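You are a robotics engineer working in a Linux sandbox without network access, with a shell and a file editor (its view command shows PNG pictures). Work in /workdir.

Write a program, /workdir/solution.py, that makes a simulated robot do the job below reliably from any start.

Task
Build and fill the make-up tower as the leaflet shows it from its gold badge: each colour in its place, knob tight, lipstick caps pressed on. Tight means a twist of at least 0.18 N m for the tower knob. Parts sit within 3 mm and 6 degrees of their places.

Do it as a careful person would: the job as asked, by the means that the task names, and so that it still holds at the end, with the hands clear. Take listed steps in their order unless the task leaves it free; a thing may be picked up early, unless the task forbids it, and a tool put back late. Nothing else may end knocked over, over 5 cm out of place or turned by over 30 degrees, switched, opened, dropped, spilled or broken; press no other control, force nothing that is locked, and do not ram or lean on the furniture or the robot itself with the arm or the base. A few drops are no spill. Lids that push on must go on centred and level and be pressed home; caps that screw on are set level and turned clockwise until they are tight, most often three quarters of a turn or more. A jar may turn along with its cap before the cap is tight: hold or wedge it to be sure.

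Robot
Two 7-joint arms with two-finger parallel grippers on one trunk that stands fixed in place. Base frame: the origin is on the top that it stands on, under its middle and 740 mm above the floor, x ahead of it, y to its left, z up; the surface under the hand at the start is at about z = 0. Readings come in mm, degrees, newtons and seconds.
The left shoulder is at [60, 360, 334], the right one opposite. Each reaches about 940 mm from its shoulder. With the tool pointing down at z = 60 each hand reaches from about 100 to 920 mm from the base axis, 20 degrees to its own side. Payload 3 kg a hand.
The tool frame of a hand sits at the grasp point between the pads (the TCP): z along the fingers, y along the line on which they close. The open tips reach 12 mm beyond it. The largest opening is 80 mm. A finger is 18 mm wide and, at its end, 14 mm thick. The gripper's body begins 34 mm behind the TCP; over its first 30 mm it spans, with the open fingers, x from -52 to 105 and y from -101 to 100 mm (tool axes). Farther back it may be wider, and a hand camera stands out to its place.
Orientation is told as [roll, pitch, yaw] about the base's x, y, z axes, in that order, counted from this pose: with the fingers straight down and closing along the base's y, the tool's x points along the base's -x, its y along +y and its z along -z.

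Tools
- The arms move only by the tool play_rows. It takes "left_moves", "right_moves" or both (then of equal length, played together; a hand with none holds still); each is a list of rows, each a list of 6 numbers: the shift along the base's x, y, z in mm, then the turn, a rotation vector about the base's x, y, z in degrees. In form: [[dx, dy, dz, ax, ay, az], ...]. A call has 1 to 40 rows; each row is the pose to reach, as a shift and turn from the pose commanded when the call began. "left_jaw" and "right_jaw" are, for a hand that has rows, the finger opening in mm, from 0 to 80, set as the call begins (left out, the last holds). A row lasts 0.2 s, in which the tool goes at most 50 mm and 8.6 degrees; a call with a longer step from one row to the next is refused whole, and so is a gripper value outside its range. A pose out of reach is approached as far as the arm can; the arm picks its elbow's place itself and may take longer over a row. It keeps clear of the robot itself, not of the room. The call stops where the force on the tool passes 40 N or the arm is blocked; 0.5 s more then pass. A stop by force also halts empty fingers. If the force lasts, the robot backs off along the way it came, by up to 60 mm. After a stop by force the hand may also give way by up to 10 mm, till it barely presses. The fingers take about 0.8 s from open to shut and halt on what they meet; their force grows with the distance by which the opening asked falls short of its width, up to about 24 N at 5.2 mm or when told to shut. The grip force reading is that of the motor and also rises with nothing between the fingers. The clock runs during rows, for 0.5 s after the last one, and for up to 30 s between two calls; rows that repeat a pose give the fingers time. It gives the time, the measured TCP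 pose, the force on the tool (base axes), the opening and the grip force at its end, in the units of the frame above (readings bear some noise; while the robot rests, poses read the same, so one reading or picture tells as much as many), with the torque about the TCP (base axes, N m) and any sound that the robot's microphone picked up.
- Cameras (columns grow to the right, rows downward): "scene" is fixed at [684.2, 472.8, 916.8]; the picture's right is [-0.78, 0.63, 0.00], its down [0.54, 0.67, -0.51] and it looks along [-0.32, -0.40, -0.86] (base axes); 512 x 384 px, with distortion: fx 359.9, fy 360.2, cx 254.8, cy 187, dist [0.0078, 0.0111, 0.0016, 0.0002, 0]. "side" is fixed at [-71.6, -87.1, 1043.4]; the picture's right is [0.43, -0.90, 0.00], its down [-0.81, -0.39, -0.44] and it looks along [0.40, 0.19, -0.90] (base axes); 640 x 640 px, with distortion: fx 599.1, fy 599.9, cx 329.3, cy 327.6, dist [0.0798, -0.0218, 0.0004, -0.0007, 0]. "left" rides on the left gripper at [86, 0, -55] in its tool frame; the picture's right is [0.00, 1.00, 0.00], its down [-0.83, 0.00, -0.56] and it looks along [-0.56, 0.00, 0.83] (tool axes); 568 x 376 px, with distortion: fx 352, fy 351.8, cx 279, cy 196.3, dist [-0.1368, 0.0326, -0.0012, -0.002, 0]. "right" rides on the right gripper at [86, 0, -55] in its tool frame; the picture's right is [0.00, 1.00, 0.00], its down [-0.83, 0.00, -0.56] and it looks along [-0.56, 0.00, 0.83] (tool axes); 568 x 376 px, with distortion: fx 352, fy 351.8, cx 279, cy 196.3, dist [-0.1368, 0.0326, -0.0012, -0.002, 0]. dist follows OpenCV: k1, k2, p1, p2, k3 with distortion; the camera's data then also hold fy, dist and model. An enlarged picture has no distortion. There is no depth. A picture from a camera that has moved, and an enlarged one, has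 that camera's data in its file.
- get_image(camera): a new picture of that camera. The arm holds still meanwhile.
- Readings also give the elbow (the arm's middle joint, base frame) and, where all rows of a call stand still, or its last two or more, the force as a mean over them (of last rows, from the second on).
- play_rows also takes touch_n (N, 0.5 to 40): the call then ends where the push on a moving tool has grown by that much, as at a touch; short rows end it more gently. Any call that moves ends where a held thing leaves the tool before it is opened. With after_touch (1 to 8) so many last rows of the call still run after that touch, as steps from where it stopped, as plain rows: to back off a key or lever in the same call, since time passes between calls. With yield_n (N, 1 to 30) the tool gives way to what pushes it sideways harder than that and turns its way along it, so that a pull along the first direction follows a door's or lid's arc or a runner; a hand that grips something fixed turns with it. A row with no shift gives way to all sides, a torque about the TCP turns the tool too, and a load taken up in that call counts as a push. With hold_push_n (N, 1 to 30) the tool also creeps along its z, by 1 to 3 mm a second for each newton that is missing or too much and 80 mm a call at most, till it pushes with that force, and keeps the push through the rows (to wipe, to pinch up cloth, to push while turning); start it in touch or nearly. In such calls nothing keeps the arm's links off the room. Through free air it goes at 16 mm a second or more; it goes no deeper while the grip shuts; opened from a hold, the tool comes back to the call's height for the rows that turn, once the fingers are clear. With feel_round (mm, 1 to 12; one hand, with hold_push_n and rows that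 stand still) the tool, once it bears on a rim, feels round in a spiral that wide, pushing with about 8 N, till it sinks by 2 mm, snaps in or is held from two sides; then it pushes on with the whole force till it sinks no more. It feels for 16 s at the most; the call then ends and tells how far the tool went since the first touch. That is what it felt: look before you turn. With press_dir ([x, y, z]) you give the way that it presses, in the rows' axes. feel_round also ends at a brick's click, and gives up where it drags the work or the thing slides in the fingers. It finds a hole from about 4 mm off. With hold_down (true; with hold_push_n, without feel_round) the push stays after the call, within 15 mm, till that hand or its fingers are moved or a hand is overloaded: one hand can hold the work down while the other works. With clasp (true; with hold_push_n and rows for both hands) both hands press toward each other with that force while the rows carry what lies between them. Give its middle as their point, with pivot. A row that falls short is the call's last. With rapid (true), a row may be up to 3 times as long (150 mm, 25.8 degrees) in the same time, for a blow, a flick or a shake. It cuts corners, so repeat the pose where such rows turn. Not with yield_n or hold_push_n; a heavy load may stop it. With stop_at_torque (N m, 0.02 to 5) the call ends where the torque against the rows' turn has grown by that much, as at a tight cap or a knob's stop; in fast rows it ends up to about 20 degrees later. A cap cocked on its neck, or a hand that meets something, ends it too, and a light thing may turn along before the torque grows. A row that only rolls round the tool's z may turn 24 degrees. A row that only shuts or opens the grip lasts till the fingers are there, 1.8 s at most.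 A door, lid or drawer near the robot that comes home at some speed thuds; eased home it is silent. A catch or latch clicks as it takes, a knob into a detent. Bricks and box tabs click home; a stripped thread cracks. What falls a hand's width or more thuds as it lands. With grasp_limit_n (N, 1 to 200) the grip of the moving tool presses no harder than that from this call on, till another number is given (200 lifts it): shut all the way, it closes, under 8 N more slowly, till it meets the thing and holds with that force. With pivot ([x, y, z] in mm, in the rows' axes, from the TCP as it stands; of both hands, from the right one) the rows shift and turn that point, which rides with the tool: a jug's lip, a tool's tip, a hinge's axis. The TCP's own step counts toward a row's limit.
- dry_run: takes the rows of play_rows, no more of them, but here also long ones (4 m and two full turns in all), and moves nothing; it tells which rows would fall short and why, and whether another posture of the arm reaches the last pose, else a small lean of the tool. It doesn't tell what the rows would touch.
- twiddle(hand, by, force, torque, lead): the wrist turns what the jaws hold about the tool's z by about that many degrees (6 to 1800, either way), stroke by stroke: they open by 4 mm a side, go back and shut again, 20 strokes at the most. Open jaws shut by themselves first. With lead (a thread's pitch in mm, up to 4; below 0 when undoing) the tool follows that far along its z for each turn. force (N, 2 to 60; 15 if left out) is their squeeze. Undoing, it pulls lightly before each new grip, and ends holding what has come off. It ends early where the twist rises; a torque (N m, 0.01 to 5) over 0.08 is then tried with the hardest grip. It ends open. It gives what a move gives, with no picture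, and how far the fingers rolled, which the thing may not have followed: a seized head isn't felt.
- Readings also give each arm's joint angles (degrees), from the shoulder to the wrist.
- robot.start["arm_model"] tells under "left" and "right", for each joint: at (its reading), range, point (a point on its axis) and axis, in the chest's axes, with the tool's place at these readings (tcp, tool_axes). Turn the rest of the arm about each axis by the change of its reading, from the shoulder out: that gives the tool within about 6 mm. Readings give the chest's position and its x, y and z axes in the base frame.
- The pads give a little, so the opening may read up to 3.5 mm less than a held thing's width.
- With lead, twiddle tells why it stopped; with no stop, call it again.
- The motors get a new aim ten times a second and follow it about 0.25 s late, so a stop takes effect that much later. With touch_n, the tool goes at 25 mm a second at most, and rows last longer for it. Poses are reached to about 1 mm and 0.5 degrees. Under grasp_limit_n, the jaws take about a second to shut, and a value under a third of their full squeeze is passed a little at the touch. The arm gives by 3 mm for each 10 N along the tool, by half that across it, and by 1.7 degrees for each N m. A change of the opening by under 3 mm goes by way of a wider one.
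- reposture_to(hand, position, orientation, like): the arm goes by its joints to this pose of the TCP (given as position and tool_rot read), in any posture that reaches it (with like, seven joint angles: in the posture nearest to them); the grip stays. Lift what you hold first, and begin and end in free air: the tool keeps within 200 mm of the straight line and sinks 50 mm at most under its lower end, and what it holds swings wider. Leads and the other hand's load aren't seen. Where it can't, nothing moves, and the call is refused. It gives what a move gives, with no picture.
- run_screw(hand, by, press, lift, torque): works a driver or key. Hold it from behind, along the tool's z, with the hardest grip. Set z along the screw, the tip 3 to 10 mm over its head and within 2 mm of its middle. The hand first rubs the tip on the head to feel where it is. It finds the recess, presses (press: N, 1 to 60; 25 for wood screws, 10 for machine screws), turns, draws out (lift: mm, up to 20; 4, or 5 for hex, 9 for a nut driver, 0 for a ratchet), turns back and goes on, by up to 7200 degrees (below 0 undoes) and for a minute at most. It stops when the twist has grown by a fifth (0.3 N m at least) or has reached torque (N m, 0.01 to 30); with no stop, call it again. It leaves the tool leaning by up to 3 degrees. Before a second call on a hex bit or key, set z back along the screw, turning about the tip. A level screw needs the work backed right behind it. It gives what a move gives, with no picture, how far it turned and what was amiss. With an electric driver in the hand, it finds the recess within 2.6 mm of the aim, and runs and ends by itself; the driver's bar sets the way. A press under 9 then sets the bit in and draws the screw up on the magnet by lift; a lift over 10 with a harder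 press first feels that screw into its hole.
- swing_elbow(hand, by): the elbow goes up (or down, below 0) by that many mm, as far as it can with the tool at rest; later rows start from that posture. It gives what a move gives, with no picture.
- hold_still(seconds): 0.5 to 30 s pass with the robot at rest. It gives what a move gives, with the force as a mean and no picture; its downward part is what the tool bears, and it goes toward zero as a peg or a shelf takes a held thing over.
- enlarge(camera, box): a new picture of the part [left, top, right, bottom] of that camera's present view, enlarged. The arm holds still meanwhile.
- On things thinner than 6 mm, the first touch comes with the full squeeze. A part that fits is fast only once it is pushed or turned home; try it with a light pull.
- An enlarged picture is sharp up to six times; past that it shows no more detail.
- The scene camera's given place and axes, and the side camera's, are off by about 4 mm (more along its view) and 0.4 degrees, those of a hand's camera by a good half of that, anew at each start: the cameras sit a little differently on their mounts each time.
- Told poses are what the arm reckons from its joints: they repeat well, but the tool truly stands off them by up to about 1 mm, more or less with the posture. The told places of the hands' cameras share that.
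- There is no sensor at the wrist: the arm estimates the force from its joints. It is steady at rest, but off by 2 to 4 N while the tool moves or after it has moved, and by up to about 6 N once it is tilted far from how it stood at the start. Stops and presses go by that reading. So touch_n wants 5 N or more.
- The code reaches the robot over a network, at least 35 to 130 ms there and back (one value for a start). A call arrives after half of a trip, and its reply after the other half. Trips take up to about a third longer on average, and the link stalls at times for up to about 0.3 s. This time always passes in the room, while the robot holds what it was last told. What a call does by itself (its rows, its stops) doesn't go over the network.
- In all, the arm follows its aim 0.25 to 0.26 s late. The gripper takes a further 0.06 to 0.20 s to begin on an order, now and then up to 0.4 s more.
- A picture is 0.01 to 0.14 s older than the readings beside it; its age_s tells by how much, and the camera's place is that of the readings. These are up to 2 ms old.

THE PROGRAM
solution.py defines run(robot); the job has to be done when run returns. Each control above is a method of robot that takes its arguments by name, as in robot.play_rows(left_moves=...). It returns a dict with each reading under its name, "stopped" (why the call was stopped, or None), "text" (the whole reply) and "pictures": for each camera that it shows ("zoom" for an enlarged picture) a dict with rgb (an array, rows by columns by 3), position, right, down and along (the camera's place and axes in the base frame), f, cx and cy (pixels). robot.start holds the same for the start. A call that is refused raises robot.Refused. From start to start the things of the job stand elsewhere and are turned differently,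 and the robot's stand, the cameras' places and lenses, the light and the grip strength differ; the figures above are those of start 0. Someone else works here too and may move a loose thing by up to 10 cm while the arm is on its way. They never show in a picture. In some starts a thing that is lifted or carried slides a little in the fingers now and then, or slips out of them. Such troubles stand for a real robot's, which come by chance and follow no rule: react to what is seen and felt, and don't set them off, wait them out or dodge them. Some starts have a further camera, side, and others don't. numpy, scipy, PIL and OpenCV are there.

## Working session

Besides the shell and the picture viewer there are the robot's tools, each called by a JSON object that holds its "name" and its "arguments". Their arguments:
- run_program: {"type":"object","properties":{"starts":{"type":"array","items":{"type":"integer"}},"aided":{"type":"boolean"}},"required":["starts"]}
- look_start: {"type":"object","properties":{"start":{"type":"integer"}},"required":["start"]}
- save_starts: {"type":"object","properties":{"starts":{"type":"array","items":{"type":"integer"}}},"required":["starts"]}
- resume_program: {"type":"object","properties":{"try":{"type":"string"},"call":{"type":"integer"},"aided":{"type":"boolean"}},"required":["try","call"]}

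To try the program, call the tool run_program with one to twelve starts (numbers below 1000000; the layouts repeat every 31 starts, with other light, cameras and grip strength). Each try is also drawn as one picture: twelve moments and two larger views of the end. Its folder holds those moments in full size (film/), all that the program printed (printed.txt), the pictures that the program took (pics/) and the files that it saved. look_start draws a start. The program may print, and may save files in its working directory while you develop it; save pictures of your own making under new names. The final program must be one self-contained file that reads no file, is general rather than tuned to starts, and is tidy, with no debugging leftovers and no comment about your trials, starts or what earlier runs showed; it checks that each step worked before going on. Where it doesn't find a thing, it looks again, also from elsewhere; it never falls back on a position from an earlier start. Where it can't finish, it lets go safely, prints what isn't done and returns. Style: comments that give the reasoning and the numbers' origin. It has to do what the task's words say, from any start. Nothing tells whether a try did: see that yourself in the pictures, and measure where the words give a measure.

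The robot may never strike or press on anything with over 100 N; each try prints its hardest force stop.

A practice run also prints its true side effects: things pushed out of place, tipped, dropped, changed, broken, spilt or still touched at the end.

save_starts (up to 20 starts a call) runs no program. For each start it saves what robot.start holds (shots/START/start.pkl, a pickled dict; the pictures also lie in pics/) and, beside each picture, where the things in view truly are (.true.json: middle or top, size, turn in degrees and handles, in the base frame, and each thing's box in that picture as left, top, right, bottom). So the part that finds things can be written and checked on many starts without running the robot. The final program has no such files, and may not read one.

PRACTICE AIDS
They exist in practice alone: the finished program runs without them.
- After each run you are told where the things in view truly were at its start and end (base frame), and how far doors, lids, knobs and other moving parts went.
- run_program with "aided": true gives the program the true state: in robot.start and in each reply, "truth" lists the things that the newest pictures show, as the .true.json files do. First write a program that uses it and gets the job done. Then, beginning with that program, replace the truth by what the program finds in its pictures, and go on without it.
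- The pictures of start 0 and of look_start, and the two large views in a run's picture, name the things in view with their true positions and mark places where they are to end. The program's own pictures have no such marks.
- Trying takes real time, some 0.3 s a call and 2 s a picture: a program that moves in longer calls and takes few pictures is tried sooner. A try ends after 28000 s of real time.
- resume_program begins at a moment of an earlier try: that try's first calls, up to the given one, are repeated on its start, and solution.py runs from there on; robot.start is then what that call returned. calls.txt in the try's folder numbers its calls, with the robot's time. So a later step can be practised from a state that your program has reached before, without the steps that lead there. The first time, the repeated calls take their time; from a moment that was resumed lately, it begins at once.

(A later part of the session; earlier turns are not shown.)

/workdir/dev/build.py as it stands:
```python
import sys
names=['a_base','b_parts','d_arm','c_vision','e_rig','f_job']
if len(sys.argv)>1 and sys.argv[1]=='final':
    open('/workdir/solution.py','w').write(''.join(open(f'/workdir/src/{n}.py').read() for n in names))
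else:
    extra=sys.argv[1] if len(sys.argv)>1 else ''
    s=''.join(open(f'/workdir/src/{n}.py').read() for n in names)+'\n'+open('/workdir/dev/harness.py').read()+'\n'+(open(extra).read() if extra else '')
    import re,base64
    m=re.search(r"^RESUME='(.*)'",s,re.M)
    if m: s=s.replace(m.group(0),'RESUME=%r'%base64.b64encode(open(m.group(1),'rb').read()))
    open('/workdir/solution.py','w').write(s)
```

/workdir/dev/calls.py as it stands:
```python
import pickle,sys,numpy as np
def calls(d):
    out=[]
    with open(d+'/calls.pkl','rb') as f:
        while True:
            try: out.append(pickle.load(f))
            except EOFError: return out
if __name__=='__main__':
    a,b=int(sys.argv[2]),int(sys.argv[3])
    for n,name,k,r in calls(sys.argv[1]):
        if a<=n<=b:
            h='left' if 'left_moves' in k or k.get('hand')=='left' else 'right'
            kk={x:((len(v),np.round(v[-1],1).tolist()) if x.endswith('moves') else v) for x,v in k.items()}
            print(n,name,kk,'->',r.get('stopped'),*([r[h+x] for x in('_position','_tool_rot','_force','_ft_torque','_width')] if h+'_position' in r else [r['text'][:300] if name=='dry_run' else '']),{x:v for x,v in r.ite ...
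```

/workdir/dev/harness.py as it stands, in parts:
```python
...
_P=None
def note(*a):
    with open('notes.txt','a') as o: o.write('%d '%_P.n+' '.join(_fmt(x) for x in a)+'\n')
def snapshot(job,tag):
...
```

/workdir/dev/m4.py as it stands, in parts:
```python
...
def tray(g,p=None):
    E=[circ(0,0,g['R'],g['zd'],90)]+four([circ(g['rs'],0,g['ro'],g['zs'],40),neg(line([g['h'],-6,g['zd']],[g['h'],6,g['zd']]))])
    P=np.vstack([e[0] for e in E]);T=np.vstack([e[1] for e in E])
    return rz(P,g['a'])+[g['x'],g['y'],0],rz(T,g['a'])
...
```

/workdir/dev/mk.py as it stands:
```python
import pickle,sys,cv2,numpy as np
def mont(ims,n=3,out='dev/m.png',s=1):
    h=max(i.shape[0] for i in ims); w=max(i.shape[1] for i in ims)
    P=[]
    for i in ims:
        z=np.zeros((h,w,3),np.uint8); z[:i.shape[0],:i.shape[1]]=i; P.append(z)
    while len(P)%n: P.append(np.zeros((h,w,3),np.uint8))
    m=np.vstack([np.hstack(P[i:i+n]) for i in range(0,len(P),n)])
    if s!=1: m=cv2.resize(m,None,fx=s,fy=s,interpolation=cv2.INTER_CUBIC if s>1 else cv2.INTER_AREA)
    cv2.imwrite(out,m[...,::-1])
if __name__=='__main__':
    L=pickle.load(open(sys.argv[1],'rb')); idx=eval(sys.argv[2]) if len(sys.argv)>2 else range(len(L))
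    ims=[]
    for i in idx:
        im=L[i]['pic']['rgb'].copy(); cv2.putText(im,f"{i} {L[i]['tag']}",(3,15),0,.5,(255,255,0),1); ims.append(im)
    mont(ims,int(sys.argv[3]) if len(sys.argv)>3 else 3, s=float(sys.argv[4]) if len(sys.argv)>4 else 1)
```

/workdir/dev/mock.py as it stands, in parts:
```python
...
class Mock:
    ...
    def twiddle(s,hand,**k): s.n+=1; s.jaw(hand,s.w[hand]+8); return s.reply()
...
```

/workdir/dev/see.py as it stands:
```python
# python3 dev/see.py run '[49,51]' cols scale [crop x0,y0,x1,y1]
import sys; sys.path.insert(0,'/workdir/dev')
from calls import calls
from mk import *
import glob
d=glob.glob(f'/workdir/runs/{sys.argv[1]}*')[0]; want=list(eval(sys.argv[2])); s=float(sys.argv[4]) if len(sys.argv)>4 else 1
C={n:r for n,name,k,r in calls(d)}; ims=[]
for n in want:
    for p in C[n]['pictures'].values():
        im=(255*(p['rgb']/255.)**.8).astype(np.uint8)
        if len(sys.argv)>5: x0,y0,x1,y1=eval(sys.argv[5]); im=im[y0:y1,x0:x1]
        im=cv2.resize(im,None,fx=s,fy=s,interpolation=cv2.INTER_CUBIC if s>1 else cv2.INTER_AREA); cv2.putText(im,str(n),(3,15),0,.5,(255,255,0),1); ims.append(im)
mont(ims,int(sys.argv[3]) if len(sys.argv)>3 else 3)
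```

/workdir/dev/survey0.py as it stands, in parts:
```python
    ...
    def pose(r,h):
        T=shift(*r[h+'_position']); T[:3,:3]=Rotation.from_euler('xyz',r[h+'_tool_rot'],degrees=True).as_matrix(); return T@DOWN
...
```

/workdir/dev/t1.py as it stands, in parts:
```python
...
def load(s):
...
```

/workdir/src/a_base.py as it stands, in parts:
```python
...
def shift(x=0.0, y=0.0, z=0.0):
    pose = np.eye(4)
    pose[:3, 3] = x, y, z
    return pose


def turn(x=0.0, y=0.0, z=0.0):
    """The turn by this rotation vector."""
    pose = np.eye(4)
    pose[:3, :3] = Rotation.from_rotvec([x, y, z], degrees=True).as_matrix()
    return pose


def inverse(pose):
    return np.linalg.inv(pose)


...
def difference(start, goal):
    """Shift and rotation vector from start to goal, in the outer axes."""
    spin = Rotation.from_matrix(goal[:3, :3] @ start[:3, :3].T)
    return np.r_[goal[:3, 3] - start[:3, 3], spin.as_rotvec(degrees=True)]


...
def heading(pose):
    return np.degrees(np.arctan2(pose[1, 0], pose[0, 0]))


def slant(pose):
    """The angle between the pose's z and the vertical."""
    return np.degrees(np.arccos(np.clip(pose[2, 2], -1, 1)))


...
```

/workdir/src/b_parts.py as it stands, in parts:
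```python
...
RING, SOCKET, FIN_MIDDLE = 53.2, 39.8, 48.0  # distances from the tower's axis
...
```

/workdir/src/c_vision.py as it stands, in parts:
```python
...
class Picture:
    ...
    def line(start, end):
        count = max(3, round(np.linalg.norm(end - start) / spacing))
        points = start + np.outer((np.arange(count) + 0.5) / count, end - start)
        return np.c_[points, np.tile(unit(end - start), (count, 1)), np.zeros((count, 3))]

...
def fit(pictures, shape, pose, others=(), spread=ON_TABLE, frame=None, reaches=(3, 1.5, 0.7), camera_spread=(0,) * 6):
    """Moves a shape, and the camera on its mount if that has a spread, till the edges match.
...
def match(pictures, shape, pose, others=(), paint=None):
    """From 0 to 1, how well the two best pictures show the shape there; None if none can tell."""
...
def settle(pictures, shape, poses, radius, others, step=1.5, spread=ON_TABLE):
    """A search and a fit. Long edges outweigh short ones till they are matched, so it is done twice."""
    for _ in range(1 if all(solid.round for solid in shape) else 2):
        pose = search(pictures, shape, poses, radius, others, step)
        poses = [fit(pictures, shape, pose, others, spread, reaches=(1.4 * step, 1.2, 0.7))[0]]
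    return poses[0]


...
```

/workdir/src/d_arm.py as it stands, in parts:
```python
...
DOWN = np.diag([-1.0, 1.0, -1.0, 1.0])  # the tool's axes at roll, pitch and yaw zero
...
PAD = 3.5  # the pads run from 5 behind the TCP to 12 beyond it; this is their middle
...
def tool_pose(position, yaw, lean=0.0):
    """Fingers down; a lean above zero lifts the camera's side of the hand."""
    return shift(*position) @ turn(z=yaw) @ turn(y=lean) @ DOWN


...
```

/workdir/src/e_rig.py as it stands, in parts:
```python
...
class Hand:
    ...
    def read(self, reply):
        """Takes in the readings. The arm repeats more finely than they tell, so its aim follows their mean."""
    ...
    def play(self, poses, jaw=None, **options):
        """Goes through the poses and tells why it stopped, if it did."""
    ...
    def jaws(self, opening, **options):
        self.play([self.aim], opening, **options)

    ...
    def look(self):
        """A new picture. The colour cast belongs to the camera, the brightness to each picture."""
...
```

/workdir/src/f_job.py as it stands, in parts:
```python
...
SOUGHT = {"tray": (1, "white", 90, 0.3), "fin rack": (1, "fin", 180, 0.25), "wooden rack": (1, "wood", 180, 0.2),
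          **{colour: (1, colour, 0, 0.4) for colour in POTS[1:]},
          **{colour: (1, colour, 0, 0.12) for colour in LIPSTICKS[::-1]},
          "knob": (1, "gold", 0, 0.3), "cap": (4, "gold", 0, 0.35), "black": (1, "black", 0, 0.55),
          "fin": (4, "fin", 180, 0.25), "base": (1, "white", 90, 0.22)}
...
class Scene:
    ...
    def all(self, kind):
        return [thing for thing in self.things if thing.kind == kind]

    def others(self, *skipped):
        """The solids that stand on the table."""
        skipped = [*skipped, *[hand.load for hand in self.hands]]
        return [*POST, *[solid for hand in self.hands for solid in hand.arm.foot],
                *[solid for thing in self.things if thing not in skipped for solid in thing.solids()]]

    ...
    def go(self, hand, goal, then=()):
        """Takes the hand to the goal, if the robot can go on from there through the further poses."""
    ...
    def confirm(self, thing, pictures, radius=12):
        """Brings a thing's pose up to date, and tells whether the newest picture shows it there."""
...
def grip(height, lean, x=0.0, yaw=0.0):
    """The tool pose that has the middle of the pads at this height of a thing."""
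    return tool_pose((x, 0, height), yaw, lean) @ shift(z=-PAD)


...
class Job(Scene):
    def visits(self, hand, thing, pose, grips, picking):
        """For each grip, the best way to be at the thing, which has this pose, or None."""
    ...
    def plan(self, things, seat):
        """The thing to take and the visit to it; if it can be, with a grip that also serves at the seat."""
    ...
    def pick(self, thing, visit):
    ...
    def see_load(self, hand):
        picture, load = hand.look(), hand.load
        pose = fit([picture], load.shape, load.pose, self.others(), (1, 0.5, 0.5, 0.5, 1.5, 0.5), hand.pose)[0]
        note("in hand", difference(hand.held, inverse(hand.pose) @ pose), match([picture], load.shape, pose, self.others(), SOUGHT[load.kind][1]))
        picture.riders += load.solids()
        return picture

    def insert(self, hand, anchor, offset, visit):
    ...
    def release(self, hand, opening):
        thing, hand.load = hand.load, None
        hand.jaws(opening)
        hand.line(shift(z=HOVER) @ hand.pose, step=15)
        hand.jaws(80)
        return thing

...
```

```bash
cd /workdir; cat runs/015_start2/notes.txt | cut -c1-420; ls runs/015_start2
```

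```text
259 plan tray right 0.00 0.83
262 confirm tray [-1.51 0.41 0.00 0.00 0.00 0.09] 0.54
264 confirm tray [-0.13 -0.61 0.82 0.00 0.00 -0.10] 0.55
266 at grasp [-0.16 -0.21 -0.32 0.10 0.10 -0.14]
267 width 27.6 [-0.16 -0.21 -0.32 0.10 0.00 -0.14] [0.20 -0.20 1.10]
271 in hand [0.46 -0.01 0.43 0.20 -0.23 -0.04] 0.54
271 confirm base [0.00 0.00 0.00 0.00 0.00 0.00] 0
273 in hand [0.48 -0.02 0.44 0.19 -0.18 -0.04] 0.49
273 confirm base [-1.26 5.1 0.00 0.00 0.00 -1.44] 0.04
276 down [0.53 0.46 0.71 -0.00 0.00 -0.16] [-0.40 -0.40 0.10] [-0.03 -0.03 0.06] 27.6 | stopped in row 13 (right hand): the force on the tool changed by as much as was asked; the commanded pose now lies on the row's line, as far along as the tool got | {'time': 437.4}
277 [[[241.0 40.0 82.0] [69.0 96.0] 180.0]] [[[241.0 39.0 45.0] [0.00 90.0] 90.0]]
281 confirm tray [-0.06 0.28 0.00 0.00 0.00 0.34] 0.43
281 [[[241.0 40.0 81.0] [70.0 92.0] 180.0]] [[[241.0 39.0 45.0] [0.00 90.0] 90.0]]
281 plan knob left 15.0 1.57
285 confirm knob [0.51 -0.76 0.00 0.00 0.00 0.01] 0.84
287 confirm knob [0.21 -0.07 -0.81 0.00 0.00 0.01] 0.81
289 at grasp [0.04 0.03 -0.37 0.10 -0.10 0.19]
290 width 25.2 [0.04 0.03 -0.27 0.10 -0.10 0.19] [0.80 -0.70 0.10]
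294 in hand [-0.06 0.05 -0.23 0.19 -0.22 0.05] 0.70
294 confirm tray [0.01 -0.02 0.00 0.00 0.00 0.06] 0.41
296 in hand [0.00 0.06 -0.23 0.19 -0.13 0.05] 0.62
296 confirm tray [-0.28 0.19 1.19 0.00 0.00 0.03] 0.38
299 down [0.28 -0.36 4.1 -0.21 -0.21 0.05] [1.50 -3.9 -2.00] [-0.01 -0.01 0.08] 25.2 | stopped in row 9 (left hand): the force on the tool changed by as much as was asked; the commanded pose now lies on the row's line, as far along as the tool got | {'time': 467.1}
300 [] [[[241.0 40.0 45.0] [0.00 90.0] 90.0]]
301 feel [-0.42 -0.26 4.0 -0.21 -0.21 0.05] [-0.50 -2.00 0.20] [-0.16 0.02 0.13] 25.2 | stopped in row 5 (left hand): it sank and bears again, or is held from two sides; the commanded pose is now the measured one | {'time': 471.2, 'the left tool went since the first touch': [-0.8, -0.1, 0.0]}
301 time: 471.2
left_position: [240.6, 39.3, 111.3]
left_tool_rot: [0.1, 14.6, -44.8]
left_force: [-0.5, -2.0, 0.2]
left_mean force: [1.29, -0.48, 6.75]
left_ft_torque: [-0.16, 0.02, 0.13]
left_width: 25.2
left_finger_force: 35.4
left_joint angles: [12.3, 3.6, 46.6, 152.4, 1.4, 39.3, 13.1]
left_elbow: [121.9, 284.9, 645.9]
right_position: [359.8, -440.0, 560.0]
right_tool_rot: [0.0, 0.1, 0.0]
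right_force: [1.9, 2.4, 0.5]
right_mean force: [0.87, 2.39, 0.94]
right_ft_torque: [-0.32, 0.09, -0.01]
righ
302 [] [[[240.0 40.0 45.0] [0.00 90.0] 90.0]]
303 time: 517.7
left_position: [243.0, 39.6, 110.1]
left_tool_rot: [-12.1, 7.3, -105.8]
left_force: [0.0, -1.5, 0.1]
left_mean force: [0.18, -1.49, -0.15]
left_ft_torque: [-0.03, -0.02, -0.04]
left_width: 0.0
left_finger_force: 0.1
left_joint angles: [0.7, 4.9, 57.4, 152.6, -2.0, 38.6, -44.8]
left_elbow: [130.0, 289.8, 645.0]
right_position: [359.8, -440.0, 560.0]
right_tool_rot: [0.0, 0.1, 0.0]
right_force: [-0.4, -0.2, 1.1]
right_mean force: [-0.35, -0.14, 1.1]
right_ft_torque: [-0.09, -0.03, -0.08]
right_width: 79.4
right_finger_force: 0.0
right_joint angles: [17.9, -44.5, -18.5, 121.6, -13.1, 101.2, 1.8]
right_elbow: [-90.1, -436.1, 614.0]
chest position: [0.1, -0.1, 333.9]
chest axes: [[1.0, 0.0, 0.0], [0.0, 1.0, 0.0], [0.0, 0.0, 1.0]]
fingers rolled: 240.0
strokes: 2
stopped: the grip shut on nothing
303 tw [1.98 0.04 2.80 -10.8 10.1 -58.3] [0.00 -1.50 0.10] [-0.03 -0.02 -0.04] 0.00 | the grip shut on nothing | {'time': 517.7, 'fingers rolled': 240.0, 'strokes': 2}
304 [[[304.0 88.0 45.0] [0.00 90.0] 85.0]] [[[304.0 88.0 81.0] [70.0 92.0] 179.0]]
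305 time: 519.8
left_position: [243.0, 39.6, 110.1]
left_tool_rot: [-12.1, 7.3, -105.8]
left_force: [0.2, -1.7, -0.1]
left_mean force: [0.15, -1.54, -0.11]
left_ft_torque: [0.0, 0.0, -0.02]
left_width: 0.0
left_finger_force: 0.0
left_joint angles: [0.7, 4.9, 57.4, 152.6, -2.0, 38.6, -44.8]
left_elbow: [130.0, 289.8, 645.0]
right_position: [359.8, -440.0, 560.0]
right_tool_rot: [0.0, 0.1, 0.0]
right_force: [-0.4, -0.3, 1.3]
right_mean force: [-0.3, -0.35, 1.3]
right_ft_torque: [-0.09, -0.05, -0.08]
right_width: 79.4
right_finger_force: 0.0
right_joint angles: [17.9, -44.5, -18.5, 121.6, -13.1, 101.2, 1.8]
right_elbow: [-90.1, -436.1, 614.0]
chest position: [0.1, -0.1, 333.9]
chest axes: [[1.0, 0.0, 0.0], [0.0, 1.0, 0.0], [0.0, 0.0, 1.0]]
fingers rolled: 0.0
strokes: 0
stopped: the jaws are shut, and hold nothing
305 tw [1.98 0.04 2.80 -10.8 10.1 -58.3] [0.20 -1.70 -0.10] [0.00 0.00 -0.02] 0.00 | the jaws are shut, and hold nothing | {'time': 519.8, 'fingers rolled': 0.0, 'strokes': 0}
306 [[[304.0 88.0 45.0] [0.00 90.0] 85.0]] [[[304.0 88.0 81.0] [70.0 92.0] 179.0]]
310 confirm knob [0.06 -2.06 0.00 0.00 0.00 -0.00] 0
310 [] [[[304.0 88.0 45.0] [0.00 90.0] 85.0]]
310 END real 173 in calls 169 sim 524.0 cpu 5
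calls.pkl
calls.txt
film
film.png
notes.txt
pics
printed.txt
solution.py
state_0281_tray.pkl
state_0300_onstud.pkl
state_0302_felt.pkl
state_0310_knob.pkl
```

View /workdir/runs/015_start2/film.png

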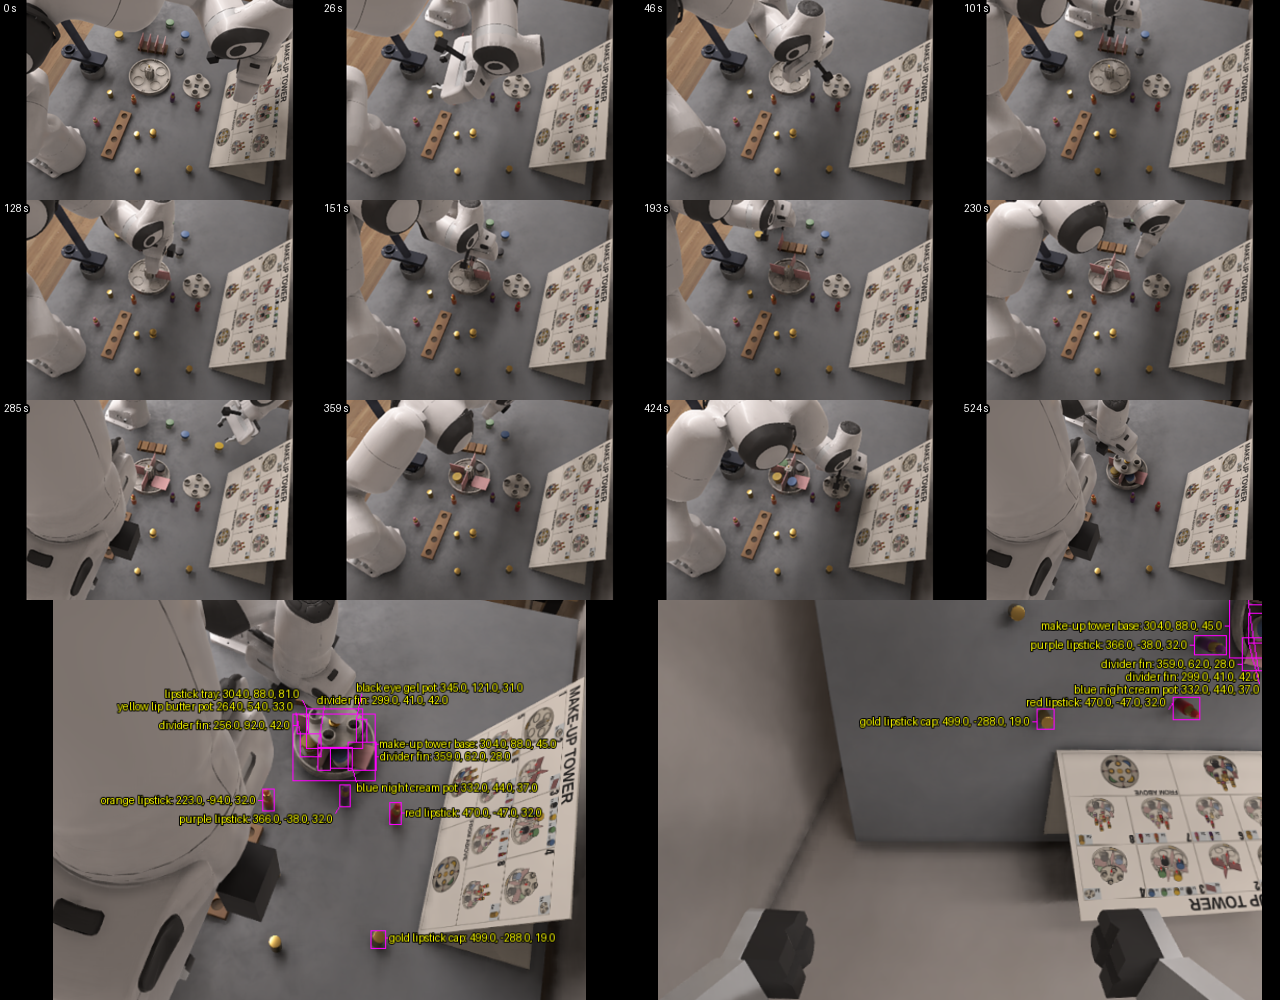

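```bash
cd /workdir; python3 dev/see.py 015_start2 '[268,271,273,277,281,291,294,296,300,304]' 4 0.6
```

```text
(no output)
```

View /workdir/dev/m.png

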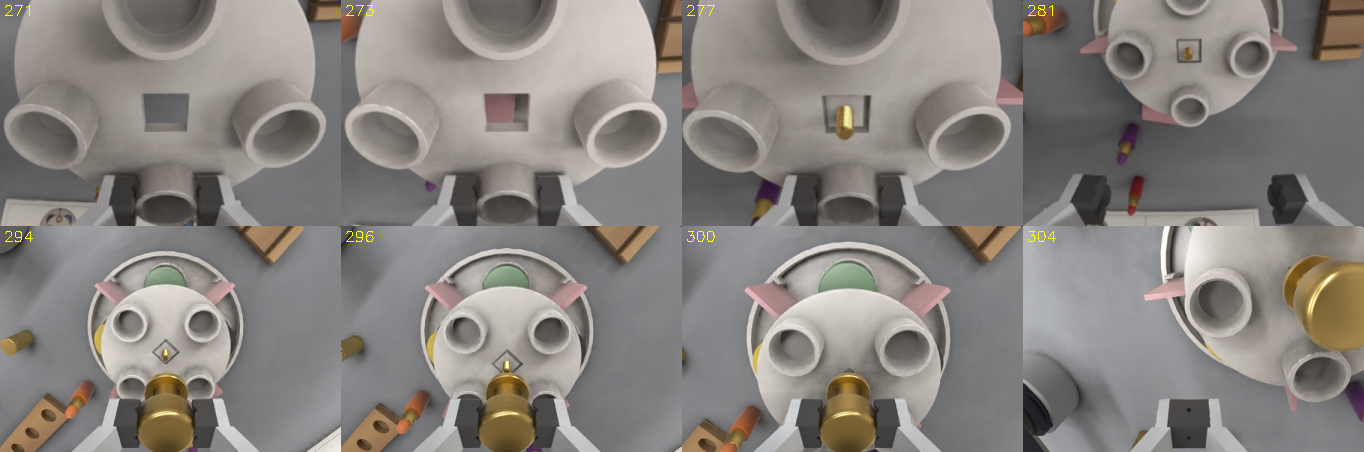

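```bash
cd /workdir; cat > dev/xc.py <<'EOF'
def tr(kind):
    return [(t['centre'],t['foot_top_z'],t['yaw']) for t in _P.last.get('truth',[]) if kind in t['name']]
def say(tag,hand,tool):
    note(tag,difference(tool,hand.pose),hand.force,hand.torque,hand.width,'|',(_P.last['stopped'] or '')[:110],'|',{k:v for k,v in _P.last.items() if not k.startswith(('left','right','chest','text','pictures','truth','stopped'))})
def take(job,kind,seat):
    _,thing,start,end=job.plan([t for t in job.all(kind) if not t.seated],seat)
    hand=start.hand; note('plan',kind,hand.name,slant(start.grip@DOWN),end and end.cost)
    job.pick(thing,start); hand.look()
    end=job.visits(hand,thing,seat,[inverse(hand.held)],False)[0]
    return hand,thing,end
def put(job,kind,anchor,offset,entry):
    hand,thing,end=take(job,kind,anchor.pose@offset)
    tool=lambda h:anchor.pose@offset@shift(z=h)@end.place@inverse(hand.held)
    job.go(hand,tool(entry+50))
    P=[job.see_load(hand)]; job.confirm(anchor,P,4)
    hand.line(tool(entry+25)); P.append(job.see_load(hand)); job.confirm(anchor,P,2)
    hand.line(tool(entry+3),step=10); hand.look()
    hand.line(tool(-2),step=2,touch_n=6); say('down',hand,tool(0)); hand.look(); note(tr(kind),tr('base'))
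    return hand,thing,end,tool
def feel(hand,tool,kind,push=8,r=3):
    hand.play([hand.aim]*5,hold_push_n=push,feel_round=r,press_dir=[0,0,-1]); say('feel',hand,tool(0)); hand.look(); note(tr(kind),tr('base'))
def done(job,hand,thing,end,pose):
    job.release(hand,end.opening+4); thing.pose,thing.seated=pose@end.place,True
    p=hand.look(); job.confirm(thing,[p],3); note(tr(thing.kind),tr('base')); snapshot(job,thing.kind)
EOF
cat dev/xc.py > dev/x2.py; cat >> dev/x2.py <<'EOF'
RESUME='/workdir/runs/015_start2/state_0302_felt.pkl'
def main(job):
    for k in list(SOUGHT): SOUGHT[k]=(*SOUGHT[k][:3],0.1)
    hand=job.hands[0]; knob=hand.load; tray=job.all('tray')[0]
    hand.load=None; hand.jaws(45); hand.line(shift(z=30)@hand.aim)
    tool=tool_pose(knob.pose[:3,3]+[0,0,28+PAD],-45)
    hand.line(shift(z=30)@tool); P=[hand.look()]; note(knob.pose); job.confirm(knob,P,2); note(knob.pose)
    tool=tool_pose(knob.pose[:3,3]+[0,0,28+PAD],-45)
    hand.line(tool,step=5,touch_n=6); hand.jaws(34); say('at',hand,tool); snapshot(job,'regrip')
    for i in range(4):
        r=_P.twiddle(hand=hand.name,by=480,force=15,torque=0.3,lead=1.0); hand.read(r); say('tw',hand,tool)
        p=hand.look(); note(tr('base'),tr('tray')); snapshot(job,'tw')
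        note('knob',fit([p],knob.shape,knob.pose,job.others(knob),(1,1,3,0,0,0))[0],'tray',fit([p],tray.shape,tray.pose,job.others(tray),(3,3,0,0,0,5))[0])
        if r['stopped']: break
EOF
python3 dev/build.py dev/x2.py
```

```text
(no output)
```

{"name": "resume_program", "arguments": {"try": "015_start2", "call": 302, "aided": true}}

```text
start 2: the program ran to its end; ended at 618 s after 14 calls; force stops 0; side effects: none; picture: runs/016_start2/film.png
truly, at the start (base frame, mm): make-up tower base middle [243.0, 39.0, 45.0], turned 90.0 degrees; divider fin middle [154.0, 191.0, 32.0], turned -84.0 degrees; blue night cream pot middle [326.0, 300.0, 17.0], turned -146.0 degrees; red lipstick middle [470.0, -47.0, 32.0], turned 38.0 degrees; divider fin middle [187.0, 194.0, 32.0], turned -84.0 degrees; green clay mask pot middle [238.0, 351.0, 17.0], turned -21.0 degrees; pink lipstick middle [123.0, -227.0, 32.0], turned -88.0 degrees; divider fin middle [221.0, 198.0, 32.0], turned -84.0 degrees; yellow lip butter pot middle [36.0, 206.0, 17.0], turned 108.0 degrees; purple lipstick middle [366.0, -38.0, 32.0], turned -17.0 degrees; divider fin middle [255.0, 202.0, 32.0], turned -84.0 degrees; black eye gel pot middle [328.0, 196.0, 17.0], turned 159.0 degrees; orange lipstick middle [223.0, -94.0, 32.0], turned 65.0 degrees; lipstick tray middle [442.0, 58.0, 11.0], turned -88.0 degrees; gold lipstick cap middle [285.0, -226.0, 19.0], turned 111.0 degrees; gold lipstick cap middle [499.0, -288.0, 19.0], turned -84.0 degrees
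truly, at the end (base frame, mm): make-up tower base middle [240.0, 40.0, 45.0], turned 90.0 degrees; divider fin middle [239.0, -7.0, 42.0], turned -90.0 degrees; blue night cream pot middle [272.0, -2.0, 37.0], turned -161.0 degrees; red lipstick middle [470.0, -47.0, 32.0], turned 38.0 degrees; divider fin middle [192.0, 40.0, 42.0], turned 1.0 degrees; green clay mask pot middle [202.0, 76.0, 31.0], turned 126.0 degrees; pink lipstick middle [123.0, -227.0, 32.0], turned -88.0 degrees; divider fin middle [239.0, 87.0, 42.0], turned -90.0 degrees; yellow lip butter pot middle [204.0, 3.0, 33.0], turned 49.0 degrees; purple lipstick middle [366.0, -38.0, 32.0], turned -17.0 degrees; divider fin middle [298.0, 19.0, 29.0], turned 175.0 degrees; black eye gel pot middle [278.0, 76.0, 31.0], turned -156.0 degrees; orange lipstick middle [223.0, -94.0, 32.0], turned 65.0 degrees; lipstick tray middle [240.0, 40.0, 81.0], turned 180.0 degrees; gold lipstick cap middle [285.0, -226.0, 19.0], turned 111.0 degrees; gold lipstick cap middle [499.0, -288.0, 19.0], turned -84.0 degrees
```

```bash
cd /workdir; cat runs/016_start2/notes.txt | cut -c1-420
```

```text
306 <240.2 39.4 81.2|-45.0 s0.3>
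306 confirm knob [0.01 0.12 0.00 -0.00 -0.00 -0.13] 0.63
306 <240.2 39.5 81.2|-45.1 s0.3>
308 at [0.07 -0.54 0.09 0.14 0.00 0.20] [1.10 -0.80 0.90] [-0.02 0.14 0.09] 33.9 |  | {'time': 477.0}
309 tw [-0.93 0.26 -0.31 0.73 -0.07 -120.1] [0.10 -0.20 -0.50] [-0.07 -0.01 -0.04] 40.2 |  | {'time': 507.6, 'fingers rolled': 480.0, 'strokes': 4}
310 [[[240.0 40.0 45.0] [0.00 90.0] 90.0]] [[[240.0 40.0 81.0] [70.0 92.0] 180.0]]
310 knob <239.1 39.6 80.6|-45.1 s0.3> tray <240.0 40.5 71.2|0.4>
311 tw [-0.93 -0.14 -2.01 0.92 -0.19 -60.5] [0.30 -1.40 0.60] [0.02 0.02 -0.08] 39.5 |  | {'time': 547.0, 'fingers rolled': 480.0, 'strokes': 4}
312 [[[240.0 40.0 45.0] [0.00 90.0] 90.0]] [[[240.0 40.0 81.0] [70.0 92.0] 180.0]]
312 knob <239.5 39.2 79.0|-45.1 s0.3> tray <239.9 41.4 71.2|0.2>
313 tw [-1.03 0.56 -3.8 -0.67 -0.44 179.4] [0.60 -1.00 0.20] [-0.06 0.15 -0.03] 40.2 |  | {'time': 578.3, 'fingers rolled': 480.0, 'strokes': 4}
314 [[[240.0 40.0 45.0] [0.00 90.0] 90.0]] [[[240.0 40.0 81.0] [70.0 92.0] 180.0]]
314 knob <239.4 40.1 79.8|-45.1 s0.3> tray <240.5 39.6 71.2|0.0>
315 tw [-0.63 0.16 -5.1 1.25 -0.48 -121.2] [0.40 -1.00 0.10] [-0.03 0.02 -0.03] 40.2 |  | {'time': 618.4, 'fingers rolled': 480.0, 'strokes': 4}
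316 [[[240.0 40.0 45.0] [0.00 90.0] 90.0]] [[[240.0 40.0 81.0] [70.0 92.0] 180.0]]
316 knob <239.6 39.8 77.9|-45.1 s0.3> tray <240.2 40.6 71.2|0.1>
316 END real 271 in calls 270 sim 618.4 cpu 2
```

```bash
cd /workdir; python3 dev/see.py 016_start2 '[306,310,312,314,316]' 5 1.1 '(160,130,400,376)'; cat dev/xc.py > dev/x3.py; cat >> dev/x3.py <<'EOF'
RESUME='/workdir/runs/016_start2/state_0316_tw.pkl'
def main(job):
    hand=job.hands[0]; knob=job.all('knob')[0]; tray=job.all('tray')[0]
    at=np.array([239.9,39.8,108.0]); note(hand.joints,hand.arm.low,hand.arm.high)
    for i in range(5):
        hand.line(tool_pose(at,-170)); note(hand.joints)
        while hand.joints[6]>-120:
            hand.play([hand.aim@turn(z=-20)]); 
        yaw0=heading(hand.aim@DOWN)
        hand.jaws(0); say('shut',hand,hand.aim); start=hand.aim
        for k in range(2):
            rows=[hand.aim@shift(z=j*12/360)@turn(z=12*j) for j in range(1,11)]
            st=hand.play(rows,stop_at_torque=0.15); say('tw',hand,start); note(hand.joints[6],tr('base'))
            if st: break
        p=hand.look(); snapshot(job,'tw'); at[2]=hand.pose[2,3]
        if st: break
        hand.jaws(36)
    for t in (0.15,0.3,0.5):
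        hand.play([hand.aim]*3); say('rest',hand,start)
        rows=[hand.aim@turn(z=2*j) for j in range(1,16)]
        st=hand.play(rows,stop_at_torque=t); say('tw %s'%t,hand,start); hand.look(); note(tr('base'))
EOF
```

```text
(no output)
```

View /workdir/dev/m.png

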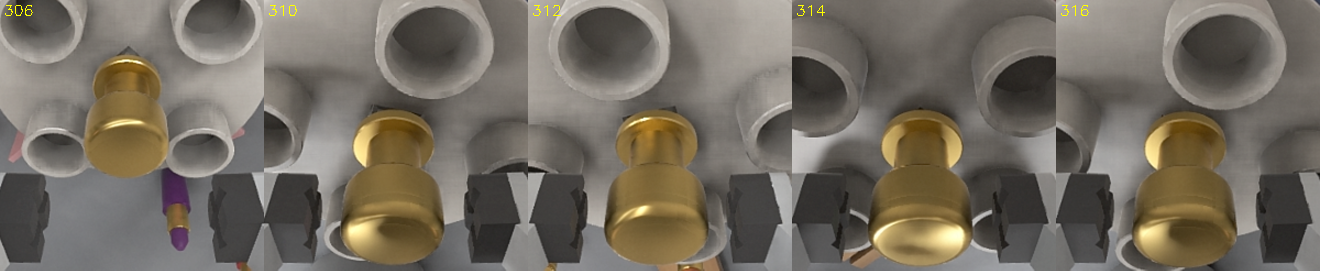

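```bash
cd /workdir; python3 dev/calls.py runs/016_start2 308 316 | cut -c1-250; python3 - <<'EOF'
import sys; sys.path.insert(0,'dev')
from calls import calls
for n,name,k,r in calls('runs/016_start2'):
    if 'left_joint angles' in r: print(n,r['left_joint angles'],r['left_tool_rot'],r['left_finger_force'])
import pickle
s=pickle.load(open('shots/2/start.pkl','rb')); print(s['arm_model']['left']['range'])
EOF
```

```text
308 play_rows {'left_moves': (1, [0.0, 0.0, 0.0, 0.0, 0.0, 0.0]), 'left_jaw': 34.0} -> None [240.3, 39.0, 112.8] [0.1, 0.1, -44.8] [1.1, -0.8, 0.9] [-0.02, 0.14, 0.09] 33.9 
309 twiddle {'hand': 'left', 'by': 480, 'force': 15, 'torque': 0.3, 'lead': 1.0} -> None [239.3, 39.8, 112.4] [-0.1, 0.6, -165.1] [0.1, -0.2, -0.5] [-0.07, -0.01, -0.04] 40.2 {'fingers rolled': 480.0, 'strokes': 4}
310 get_image {'camera': 'left'} -> None  
311 twiddle {'hand': 'left', 'by': 480, 'force': 15, 'torque': 0.3, 'lead': 1.0} -> None [239.3, 39.4, 110.7] [0.4, 0.8, -105.5] [0.3, -1.4, 0.6] [0.02, 0.02, -0.08] 39.5 {'fingers rolled': 480.0, 'strokes': 4}
312 get_image {'camera': 'left'} -> None  
313 twiddle {'hand': 'left', 'by': 480, 'force': 15, 'torque': 0.3, 'lead': 1.0} -> None [239.2, 40.1, 108.9] [-0.5, 0.1, 134.4] [0.6, -1.0, 0.2] [-0.06, 0.15, -0.03] 40.2 {'fingers rolled': 480.0, 'strokes': 4}
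314 get_image {'camera': 'left'} -> None  
315 twiddle {'hand': 'left', 'by': 480, 'force': 15, 'torque': 0.3, 'lead': 1.0} -> None [239.6, 39.7, 107.6] [0.1, 1.1, -166.2] [0.4, -1.0, 0.1] [-0.03, 0.02, -0.03] 40.2 {'fingers rolled': 480.0, 'strokes': 4}
316 get_image {'camera': 'left'} -> None  
303 [12.2, 3.7, 46.5, 152.4, 1.3, 39.3, 13.1] [0.1, 14.6, -44.8] 0.2
304 [12.6, -3.6, 47.4, 152.2, 9.0, 44.7, 7.6] [0.1, 14.5, -44.9] 0.0
305 [16.9, -11.3, 47.7, 161.5, 18.1, 27.4, 3.1] [0.1, 0.0, -44.8] 0.0
307 [11.5, -3.1, 50.9, 161.9, 6.5, 20.3, 11.4] [0.2, 0.1, -44.8] 0.0
308 [11.5, -3.0, 50.9, 161.9, 6.5, 20.3, 11.4] [0.1, 0.1, -44.8] 0.0
309 [28.8, -2.4, 32.8, 162.2, 1.9, 19.8, -105.3] [-0.1, 0.6, -165.1] 0.1
311 [30.0, -1.8, 31.3, 161.9, 0.4, 19.9, -44.5] [0.4, 0.8, -105.5] 0.0
313 [34.8, -1.4, 26.3, 162.2, 0.3, 19.1, -164.8] [-0.5, 0.1, 134.4] 0.1
315 [33.0, -1.1, 28.0, 162.4, -1.6, 18.3, -103.7] [0.1, 1.1, -166.2] 0.0
[[-164.0, 164.0], [-99.0, 99.0], [-164.0, 164.0], [6.0, 174.0], [-164.0, 164.0], [-33.0, 179.0], [-209.0, 119.0]]
```

```bash
cd /workdir; cat dev/xc.py > dev/x3.py; cat >> dev/x3.py <<'EOF'
RESUME='/workdir/runs/016_start2/state_0316_tw.pkl'
def main(job):
    hand=job.hands[0]; knob=job.all('knob')[0]; tray=job.all('tray')[0]
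    at=np.array([239.9,39.8,108.5])
    for i in range(4):
        hand.line(tool_pose(at,heading(hand.aim@DOWN)))
        back=60-hand.joints[6]
        hand.play([hand.aim@turn(z=-back*j/12) for j in range(1,13)]); note(hand.joints)
        hand.jaws(0); start=hand.aim; say('shut',hand,start)
        for k in range(4):
            rows=[hand.aim@shift(z=j*12/360)@turn(z=12*j) for j in range(1,6)]
            st=hand.play(rows,stop_at_torque=0.15); say('tw',hand,start); note(hand.joints[6],tr('base'))
            if st: break
        p=hand.look(); snapshot(job,'tw'); at[2]=hand.pose[2,3]; note(tr('base'))
        if st: break
        hand.jaws(36)
    for t in (0.15,0.3,0.5):
        hand.play([hand.aim]*3); say('rest',hand,start)
        rows=[hand.aim@turn(z=2*j) for j in range(1,16)]
        st=hand.play(rows,stop_at_torque=t); say('tw %s'%t,hand,start); hand.look(); note(tr('base'))
EOF
python3 dev/build.py dev/x3.py
```

```text
(no output)
```

{"name": "resume_program", "arguments": {"try": "016_start2", "call": 316, "aided": true}}

```text
start 2: the program ran to its end; ended at 650 s after 25 calls; force stops 0; side effects: tower knob is still touched; picture: runs/017_start2/film.png
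truly, at the start (base frame, mm): make-up tower base middle [243.0, 39.0, 45.0], turned 90.0 degrees; divider fin middle [154.0, 191.0, 32.0], turned -84.0 degrees; blue night cream pot middle [326.0, 300.0, 17.0], turned -146.0 degrees; red lipstick middle [470.0, -47.0, 32.0], turned 38.0 degrees; divider fin middle [187.0, 194.0, 32.0], turned -84.0 degrees; green clay mask pot middle [238.0, 351.0, 17.0], turned -21.0 degrees; pink lipstick middle [123.0, -227.0, 32.0], turned -88.0 degrees; divider fin middle [221.0, 198.0, 32.0], turned -84.0 degrees; yellow lip butter pot middle [36.0, 206.0, 17.0], turned 108.0 degrees; purple lipstick middle [366.0, -38.0, 32.0], turned -17.0 degrees; divider fin middle [255.0, 202.0, 32.0], turned -84.0 degrees; black eye gel pot middle [328.0, 196.0, 17.0], turned 159.0 degrees; orange lipstick middle [223.0, -94.0, 32.0], turned 65.0 degrees; lipstick tray middle [442.0, 58.0, 11.0], turned -88.0 degrees; gold lipstick cap middle [285.0, -226.0, 19.0], turned 111.0 degrees; gold lipstick cap middle [499.0, -288.0, 19.0], turned -84.0 degrees
truly, at the end (base frame, mm): make-up tower base middle [240.0, 40.0, 45.0], turned 90.0 degrees; divider fin middle [239.0, -7.0, 42.0], turned -90.0 degrees; blue night cream pot middle [272.0, -1.0, 37.0], turned -162.0 degrees; red lipstick middle [470.0, -47.0, 32.0], turned 38.0 degrees; divider fin middle [192.0, 41.0, 42.0], turned 0.0 degrees; green clay mask pot middle [203.0, 77.0, 31.0], turned 126.0 degrees; pink lipstick middle [123.0, -227.0, 32.0], turned -88.0 degrees; divider fin middle [239.0, 88.0, 42.0], turned -90.0 degrees; yellow lip butter pot middle [204.0, 3.0, 33.0], turned 49.0 degrees; purple lipstick middle [366.0, -38.0, 32.0], turned -17.0 degrees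; divider fin middle [298.0, 19.0, 29.0], turned 175.0 degrees; black eye gel pot middle [278.0, 77.0, 31.0], turned -157.0 degrees; orange lipstick middle [223.0, -94.0, 32.0], turned 65.0 degrees; lipstick tray middle [240.0, 41.0, 81.0], turned 179.0 degrees; gold lipstick cap middle [285.0, -226.0, 19.0], turned 111.0 degrees; gold lipstick cap middle [499.0, -288.0, 19.0], turned -84.0 degrees
```

```bash
cd /workdir; cat runs/017_start2/notes.txt | cut -c1-330
```

```text
319 [28.3 -1.40 33.0 162.1 3.5 19.2 59.4]
320 shut [-0.06 -0.12 -0.03 -0.10 0.11 -0.05] [0.40 -0.30 -0.30] [-0.09 0.06 0.02] 24.8 |  | {'time': 624.3}
321 tw [-0.06 -0.02 -0.23 -0.22 0.01 -60.2] [0.10 -0.50 0.80] [-0.09 0.09 0.02] 24.8 |  | {'time': 625.9}
321 -0.10 [[[240.0 40.0 45.0] [0.00 90.0] 90.0]]
322 tw [0.04 -0.02 -0.43 -0.42 0.02 -120.0] [0.60 0.70 -1.10] [-0.25 0.09 -0.04] 24.8 |  | {'time': 627.5}
322 -59.6 [[[240.0 40.0 45.0] [0.00 90.0] 90.0]]
323 tw [0.04 -0.12 -0.53 -0.93 0.28 -179.8] [0.50 0.20 0.70] [-0.18 0.07 0.01] 24.8 |  | {'time': 629.0}
323 -119.3 [[[240.0 40.0 45.0] [0.00 90.0] 90.0]]
324 tw [0.04 -0.12 -0.63 0.63 -0.33 119.9] [0.30 -0.40 1.30] [-0.02 0.16 0.07] 24.8 |  | {'time': 630.8}
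324 -179.0 [[[240.0 40.0 45.0] [0.00 90.0] 90.0]]
325 [[[240.0 40.0 45.0] [0.00 90.0] 90.0]]
329 [28.6 -1.30 32.7 162.1 1.60 19.2 60.6]
330 shut [-0.24 0.12 0.27 0.10 -0.09 -0.17] [0.00 -0.90 0.50] [-0.07 0.02 -0.07] 24.8 |  | {'time': 637.6}
331 tw [-0.24 0.12 0.27 -0.02 -0.09 -19.1] [1.70 0.00 0.90] [-0.40 0.15 -0.02] 24.8 | stopped in row 3 (left hand): the torque grew by the amount asked; the commanded pose is now the measured one | {'time': 638.8}
331 41.1 [[[240.0 40.0 45.0] [0.00 90.0] 90.0]]
332 [[[240.0 40.0 45.0] [0.00 90.0] 90.0]]
333 rest [-0.24 0.12 0.27 -0.02 -0.09 -19.1] [1.60 -0.80 0.60] [-0.34 0.14 0.02] 24.8 |  | {'time': 640.0}
334 tw 0.15 [-0.24 0.12 0.27 -0.02 -0.09 -20.1] [0.70 0.60 1.30] [-0.32 0.20 -0.03] 24.8 | stopped in row 2 (left hand): the torque grew by the amount asked; the commanded pose is now the measured one | {'time': 641.0}
335 [[[240.0 40.0 45.0] [0.00 90.0] 90.0]]
336 rest [-0.24 0.12 0.27 -0.02 -0.09 -20.0] [1.80 -0.50 0.30] [-0.12 -0.06 -0.11] 24.8 |  | {'time': 642.2}
337 tw 0.3 [-0.24 0.22 0.27 -0.02 -0.09 -23.4] [0.50 1.00 0.10] [-0.12 -0.04 -0.16] 24.8 | stopped in row 3 (left hand): the torque grew by the amount asked; the commanded pose is now the measured one | {'time': 643.4}
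338 [[[240.0 40.0 45.0] [0.00 90.0] 90.0]]
339 rest [-0.24 0.22 0.27 -0.00 0.01 -23.2] [0.00 0.60 -0.30] [-0.10 -0.05 -0.06] 24.8 |  | {'time': 644.6}
340 tw 0.5 [0.16 -0.08 0.17 -0.05 0.15 -52.2] [0.80 -0.10 -0.20] [-0.20 0.13 0.39] 24.8 |  | {'time': 650.2}
341 [[[240.0 40.0 45.0] [0.00 90.0] 90.0]]
341 END real 68 in calls 67 sim 650.2 cpu 1
```

```bash
cd /workdir; cat dev/xc.py > dev/x4.py; cat >> dev/x4.py <<'EOF'
RESUME='/workdir/runs/017_start2/state_0332_tw.pkl'
def main(job):
    _P.n=341
    for k in list(SOUGHT): SOUGHT[k]=(*SOUGHT[k][:3],0.05)
    hand=job.hands[0]; hand.read(dict(_P.r.start,stopped='x')); knob=job.all('knob')[0]; tray=job.all('tray')[0]
    job.release(hand,40); knob.pose=tray.pose@shift(z=6); knob.seated=True
    p=hand.look(); tray.pose[2,3]=70; tray.pose=fit([p],tray.shape,tray.pose,job.others(tray),(3,3,0,0,0,5))[0]; knob.pose=tray.pose@shift(z=6); note(tray.pose)
    def confirm(thing,pictures,radius=12):
        pose=settle(pictures,thing.shape,[thing.pose],radius,job.others(thing),1.5,(10,10,0,0,0,5))
        note('confirm',thing.kind,difference(thing.pose,pose),match(pictures[-1:],thing.shape,pose,job.others(thing),SOUGHT[thing.kind][1])); thing.pose=pose; return True
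    job.confirm=confirm
    L=[]
    for k,(c,err) in enumerate((('orange',0),('purple',1.8))):
        off=turn(z=90*k)@shift(SOCKET,0,6)
        hand,thing,end,tool=put(job,c,tray,off@shift(y=err),16)
        if difference(tool(0),hand.pose)[2]>2: feel(hand,tool,c,8)
        done(job,hand,thing,end,tray.pose@off); L.append(thing)
    for k,err in enumerate((0,1.5)):
        hand,thing,end,tool=put(job,'cap',L[k],shift(0,err,34),30)
        if k==0:
            for f in (10,18,26):
                hand.play([hand.aim]*10,hold_push_n=f,press_dir=[0,0,-1]); say('push %d'%f,hand,tool(0)); hand.look(); note(tr('cap'))
        elif difference(tool(0),hand.pose)[2]>8: feel(hand,tool,'cap',8)
        done(job,hand,thing,end,L[k].pose@shift(z=34))
        top=tool_pose(thing.pose[:3,3]+[0,0,37+10],heading(hand.aim@DOWN))
        hand.line(shift(z=15)@top); hand.jaws(0); hand.line(shift(z=-8)@top,step=2,touch_n=6); say('top',hand,top)
        for f in (10,20,30):
            hand.play([hand.aim]*10,hold_push_n=f); say('press %d'%f,hand,top)
        hand.line(shift(z=50)@top); hand.jaws(80); hand.look(); note(tr('cap'),tr('lipstick'))
EOF
python3 dev/build.py dev/x4.py
```

```text
(no output)
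```

{"name": "resume_program", "arguments": {"try": "017_start2", "call": 341, "aided": true}}

```text
start 2: the program ran to its end; ended at 811 s after 120 calls; force stops 0; side effects: none; picture: runs/018_start2/film.png
truly, at the start (base frame, mm): make-up tower base middle [243.0, 39.0, 45.0], turned 90.0 degrees; divider fin middle [154.0, 191.0, 32.0], turned -84.0 degrees; blue night cream pot middle [326.0, 300.0, 17.0], turned -146.0 degrees; red lipstick middle [470.0, -47.0, 32.0], turned 38.0 degrees; divider fin middle [187.0, 194.0, 32.0], turned -84.0 degrees; green clay mask pot middle [238.0, 351.0, 17.0], turned -21.0 degrees; pink lipstick middle [123.0, -227.0, 32.0], turned -88.0 degrees; divider fin middle [221.0, 198.0, 32.0], turned -84.0 degrees; yellow lip butter pot middle [36.0, 206.0, 17.0], turned 108.0 degrees; purple lipstick middle [366.0, -38.0, 32.0], turned -17.0 degrees; divider fin middle [255.0, 202.0, 32.0], turned -84.0 degrees; black eye gel pot middle [328.0, 196.0, 17.0], turned 159.0 degrees; orange lipstick middle [223.0, -94.0, 32.0], turned 65.0 degrees; lipstick tray middle [442.0, 58.0, 11.0], turned -88.0 degrees; gold lipstick cap middle [285.0, -226.0, 19.0], turned 111.0 degrees; gold lipstick cap middle [499.0, -288.0, 19.0], turned -84.0 degrees
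truly, at the end (base frame, mm): make-up tower base middle [240.0, 40.0, 45.0], turned 90.0 degrees; divider fin middle [239.0, -7.0, 42.0], turned -90.0 degrees; blue night cream pot middle [272.0, -1.0, 37.0], turned -161.0 degrees; red lipstick middle [470.0, -47.0, 32.0], turned 38.0 degrees; divider fin middle [192.0, 41.0, 42.0], turned 0.0 degrees; green clay mask pot middle [203.0, 77.0, 31.0], turned 126.0 degrees; pink lipstick middle [123.0, -227.0, 32.0], turned -88.0 degrees; divider fin middle [240.0, 88.0, 42.0], turned -90.0 degrees; yellow lip butter pot middle [204.0, 4.0, 33.0], turned 49.0 degrees; purple lipstick middle [240.0, 80.0, 108.0], turned 28.0 degrees; divider fin middle [299.0, 20.0, 29.0], turned 175.0 degrees; black eye gel pot middle [278.0, 77.0, 31.0], turned -157.0 degrees; orange lipstick middle [280.0, 41.0, 108.0], turned 124.0 degrees; lipstick tray middle [240.0, 41.0, 81.0], turned 180.0 degrees; gold lipstick cap middle [240.0, 80.0, 129.0], turned 65.0 degrees; gold lipstick cap middle [280.0, 41.0, 129.0], turned -85.0 degrees
```

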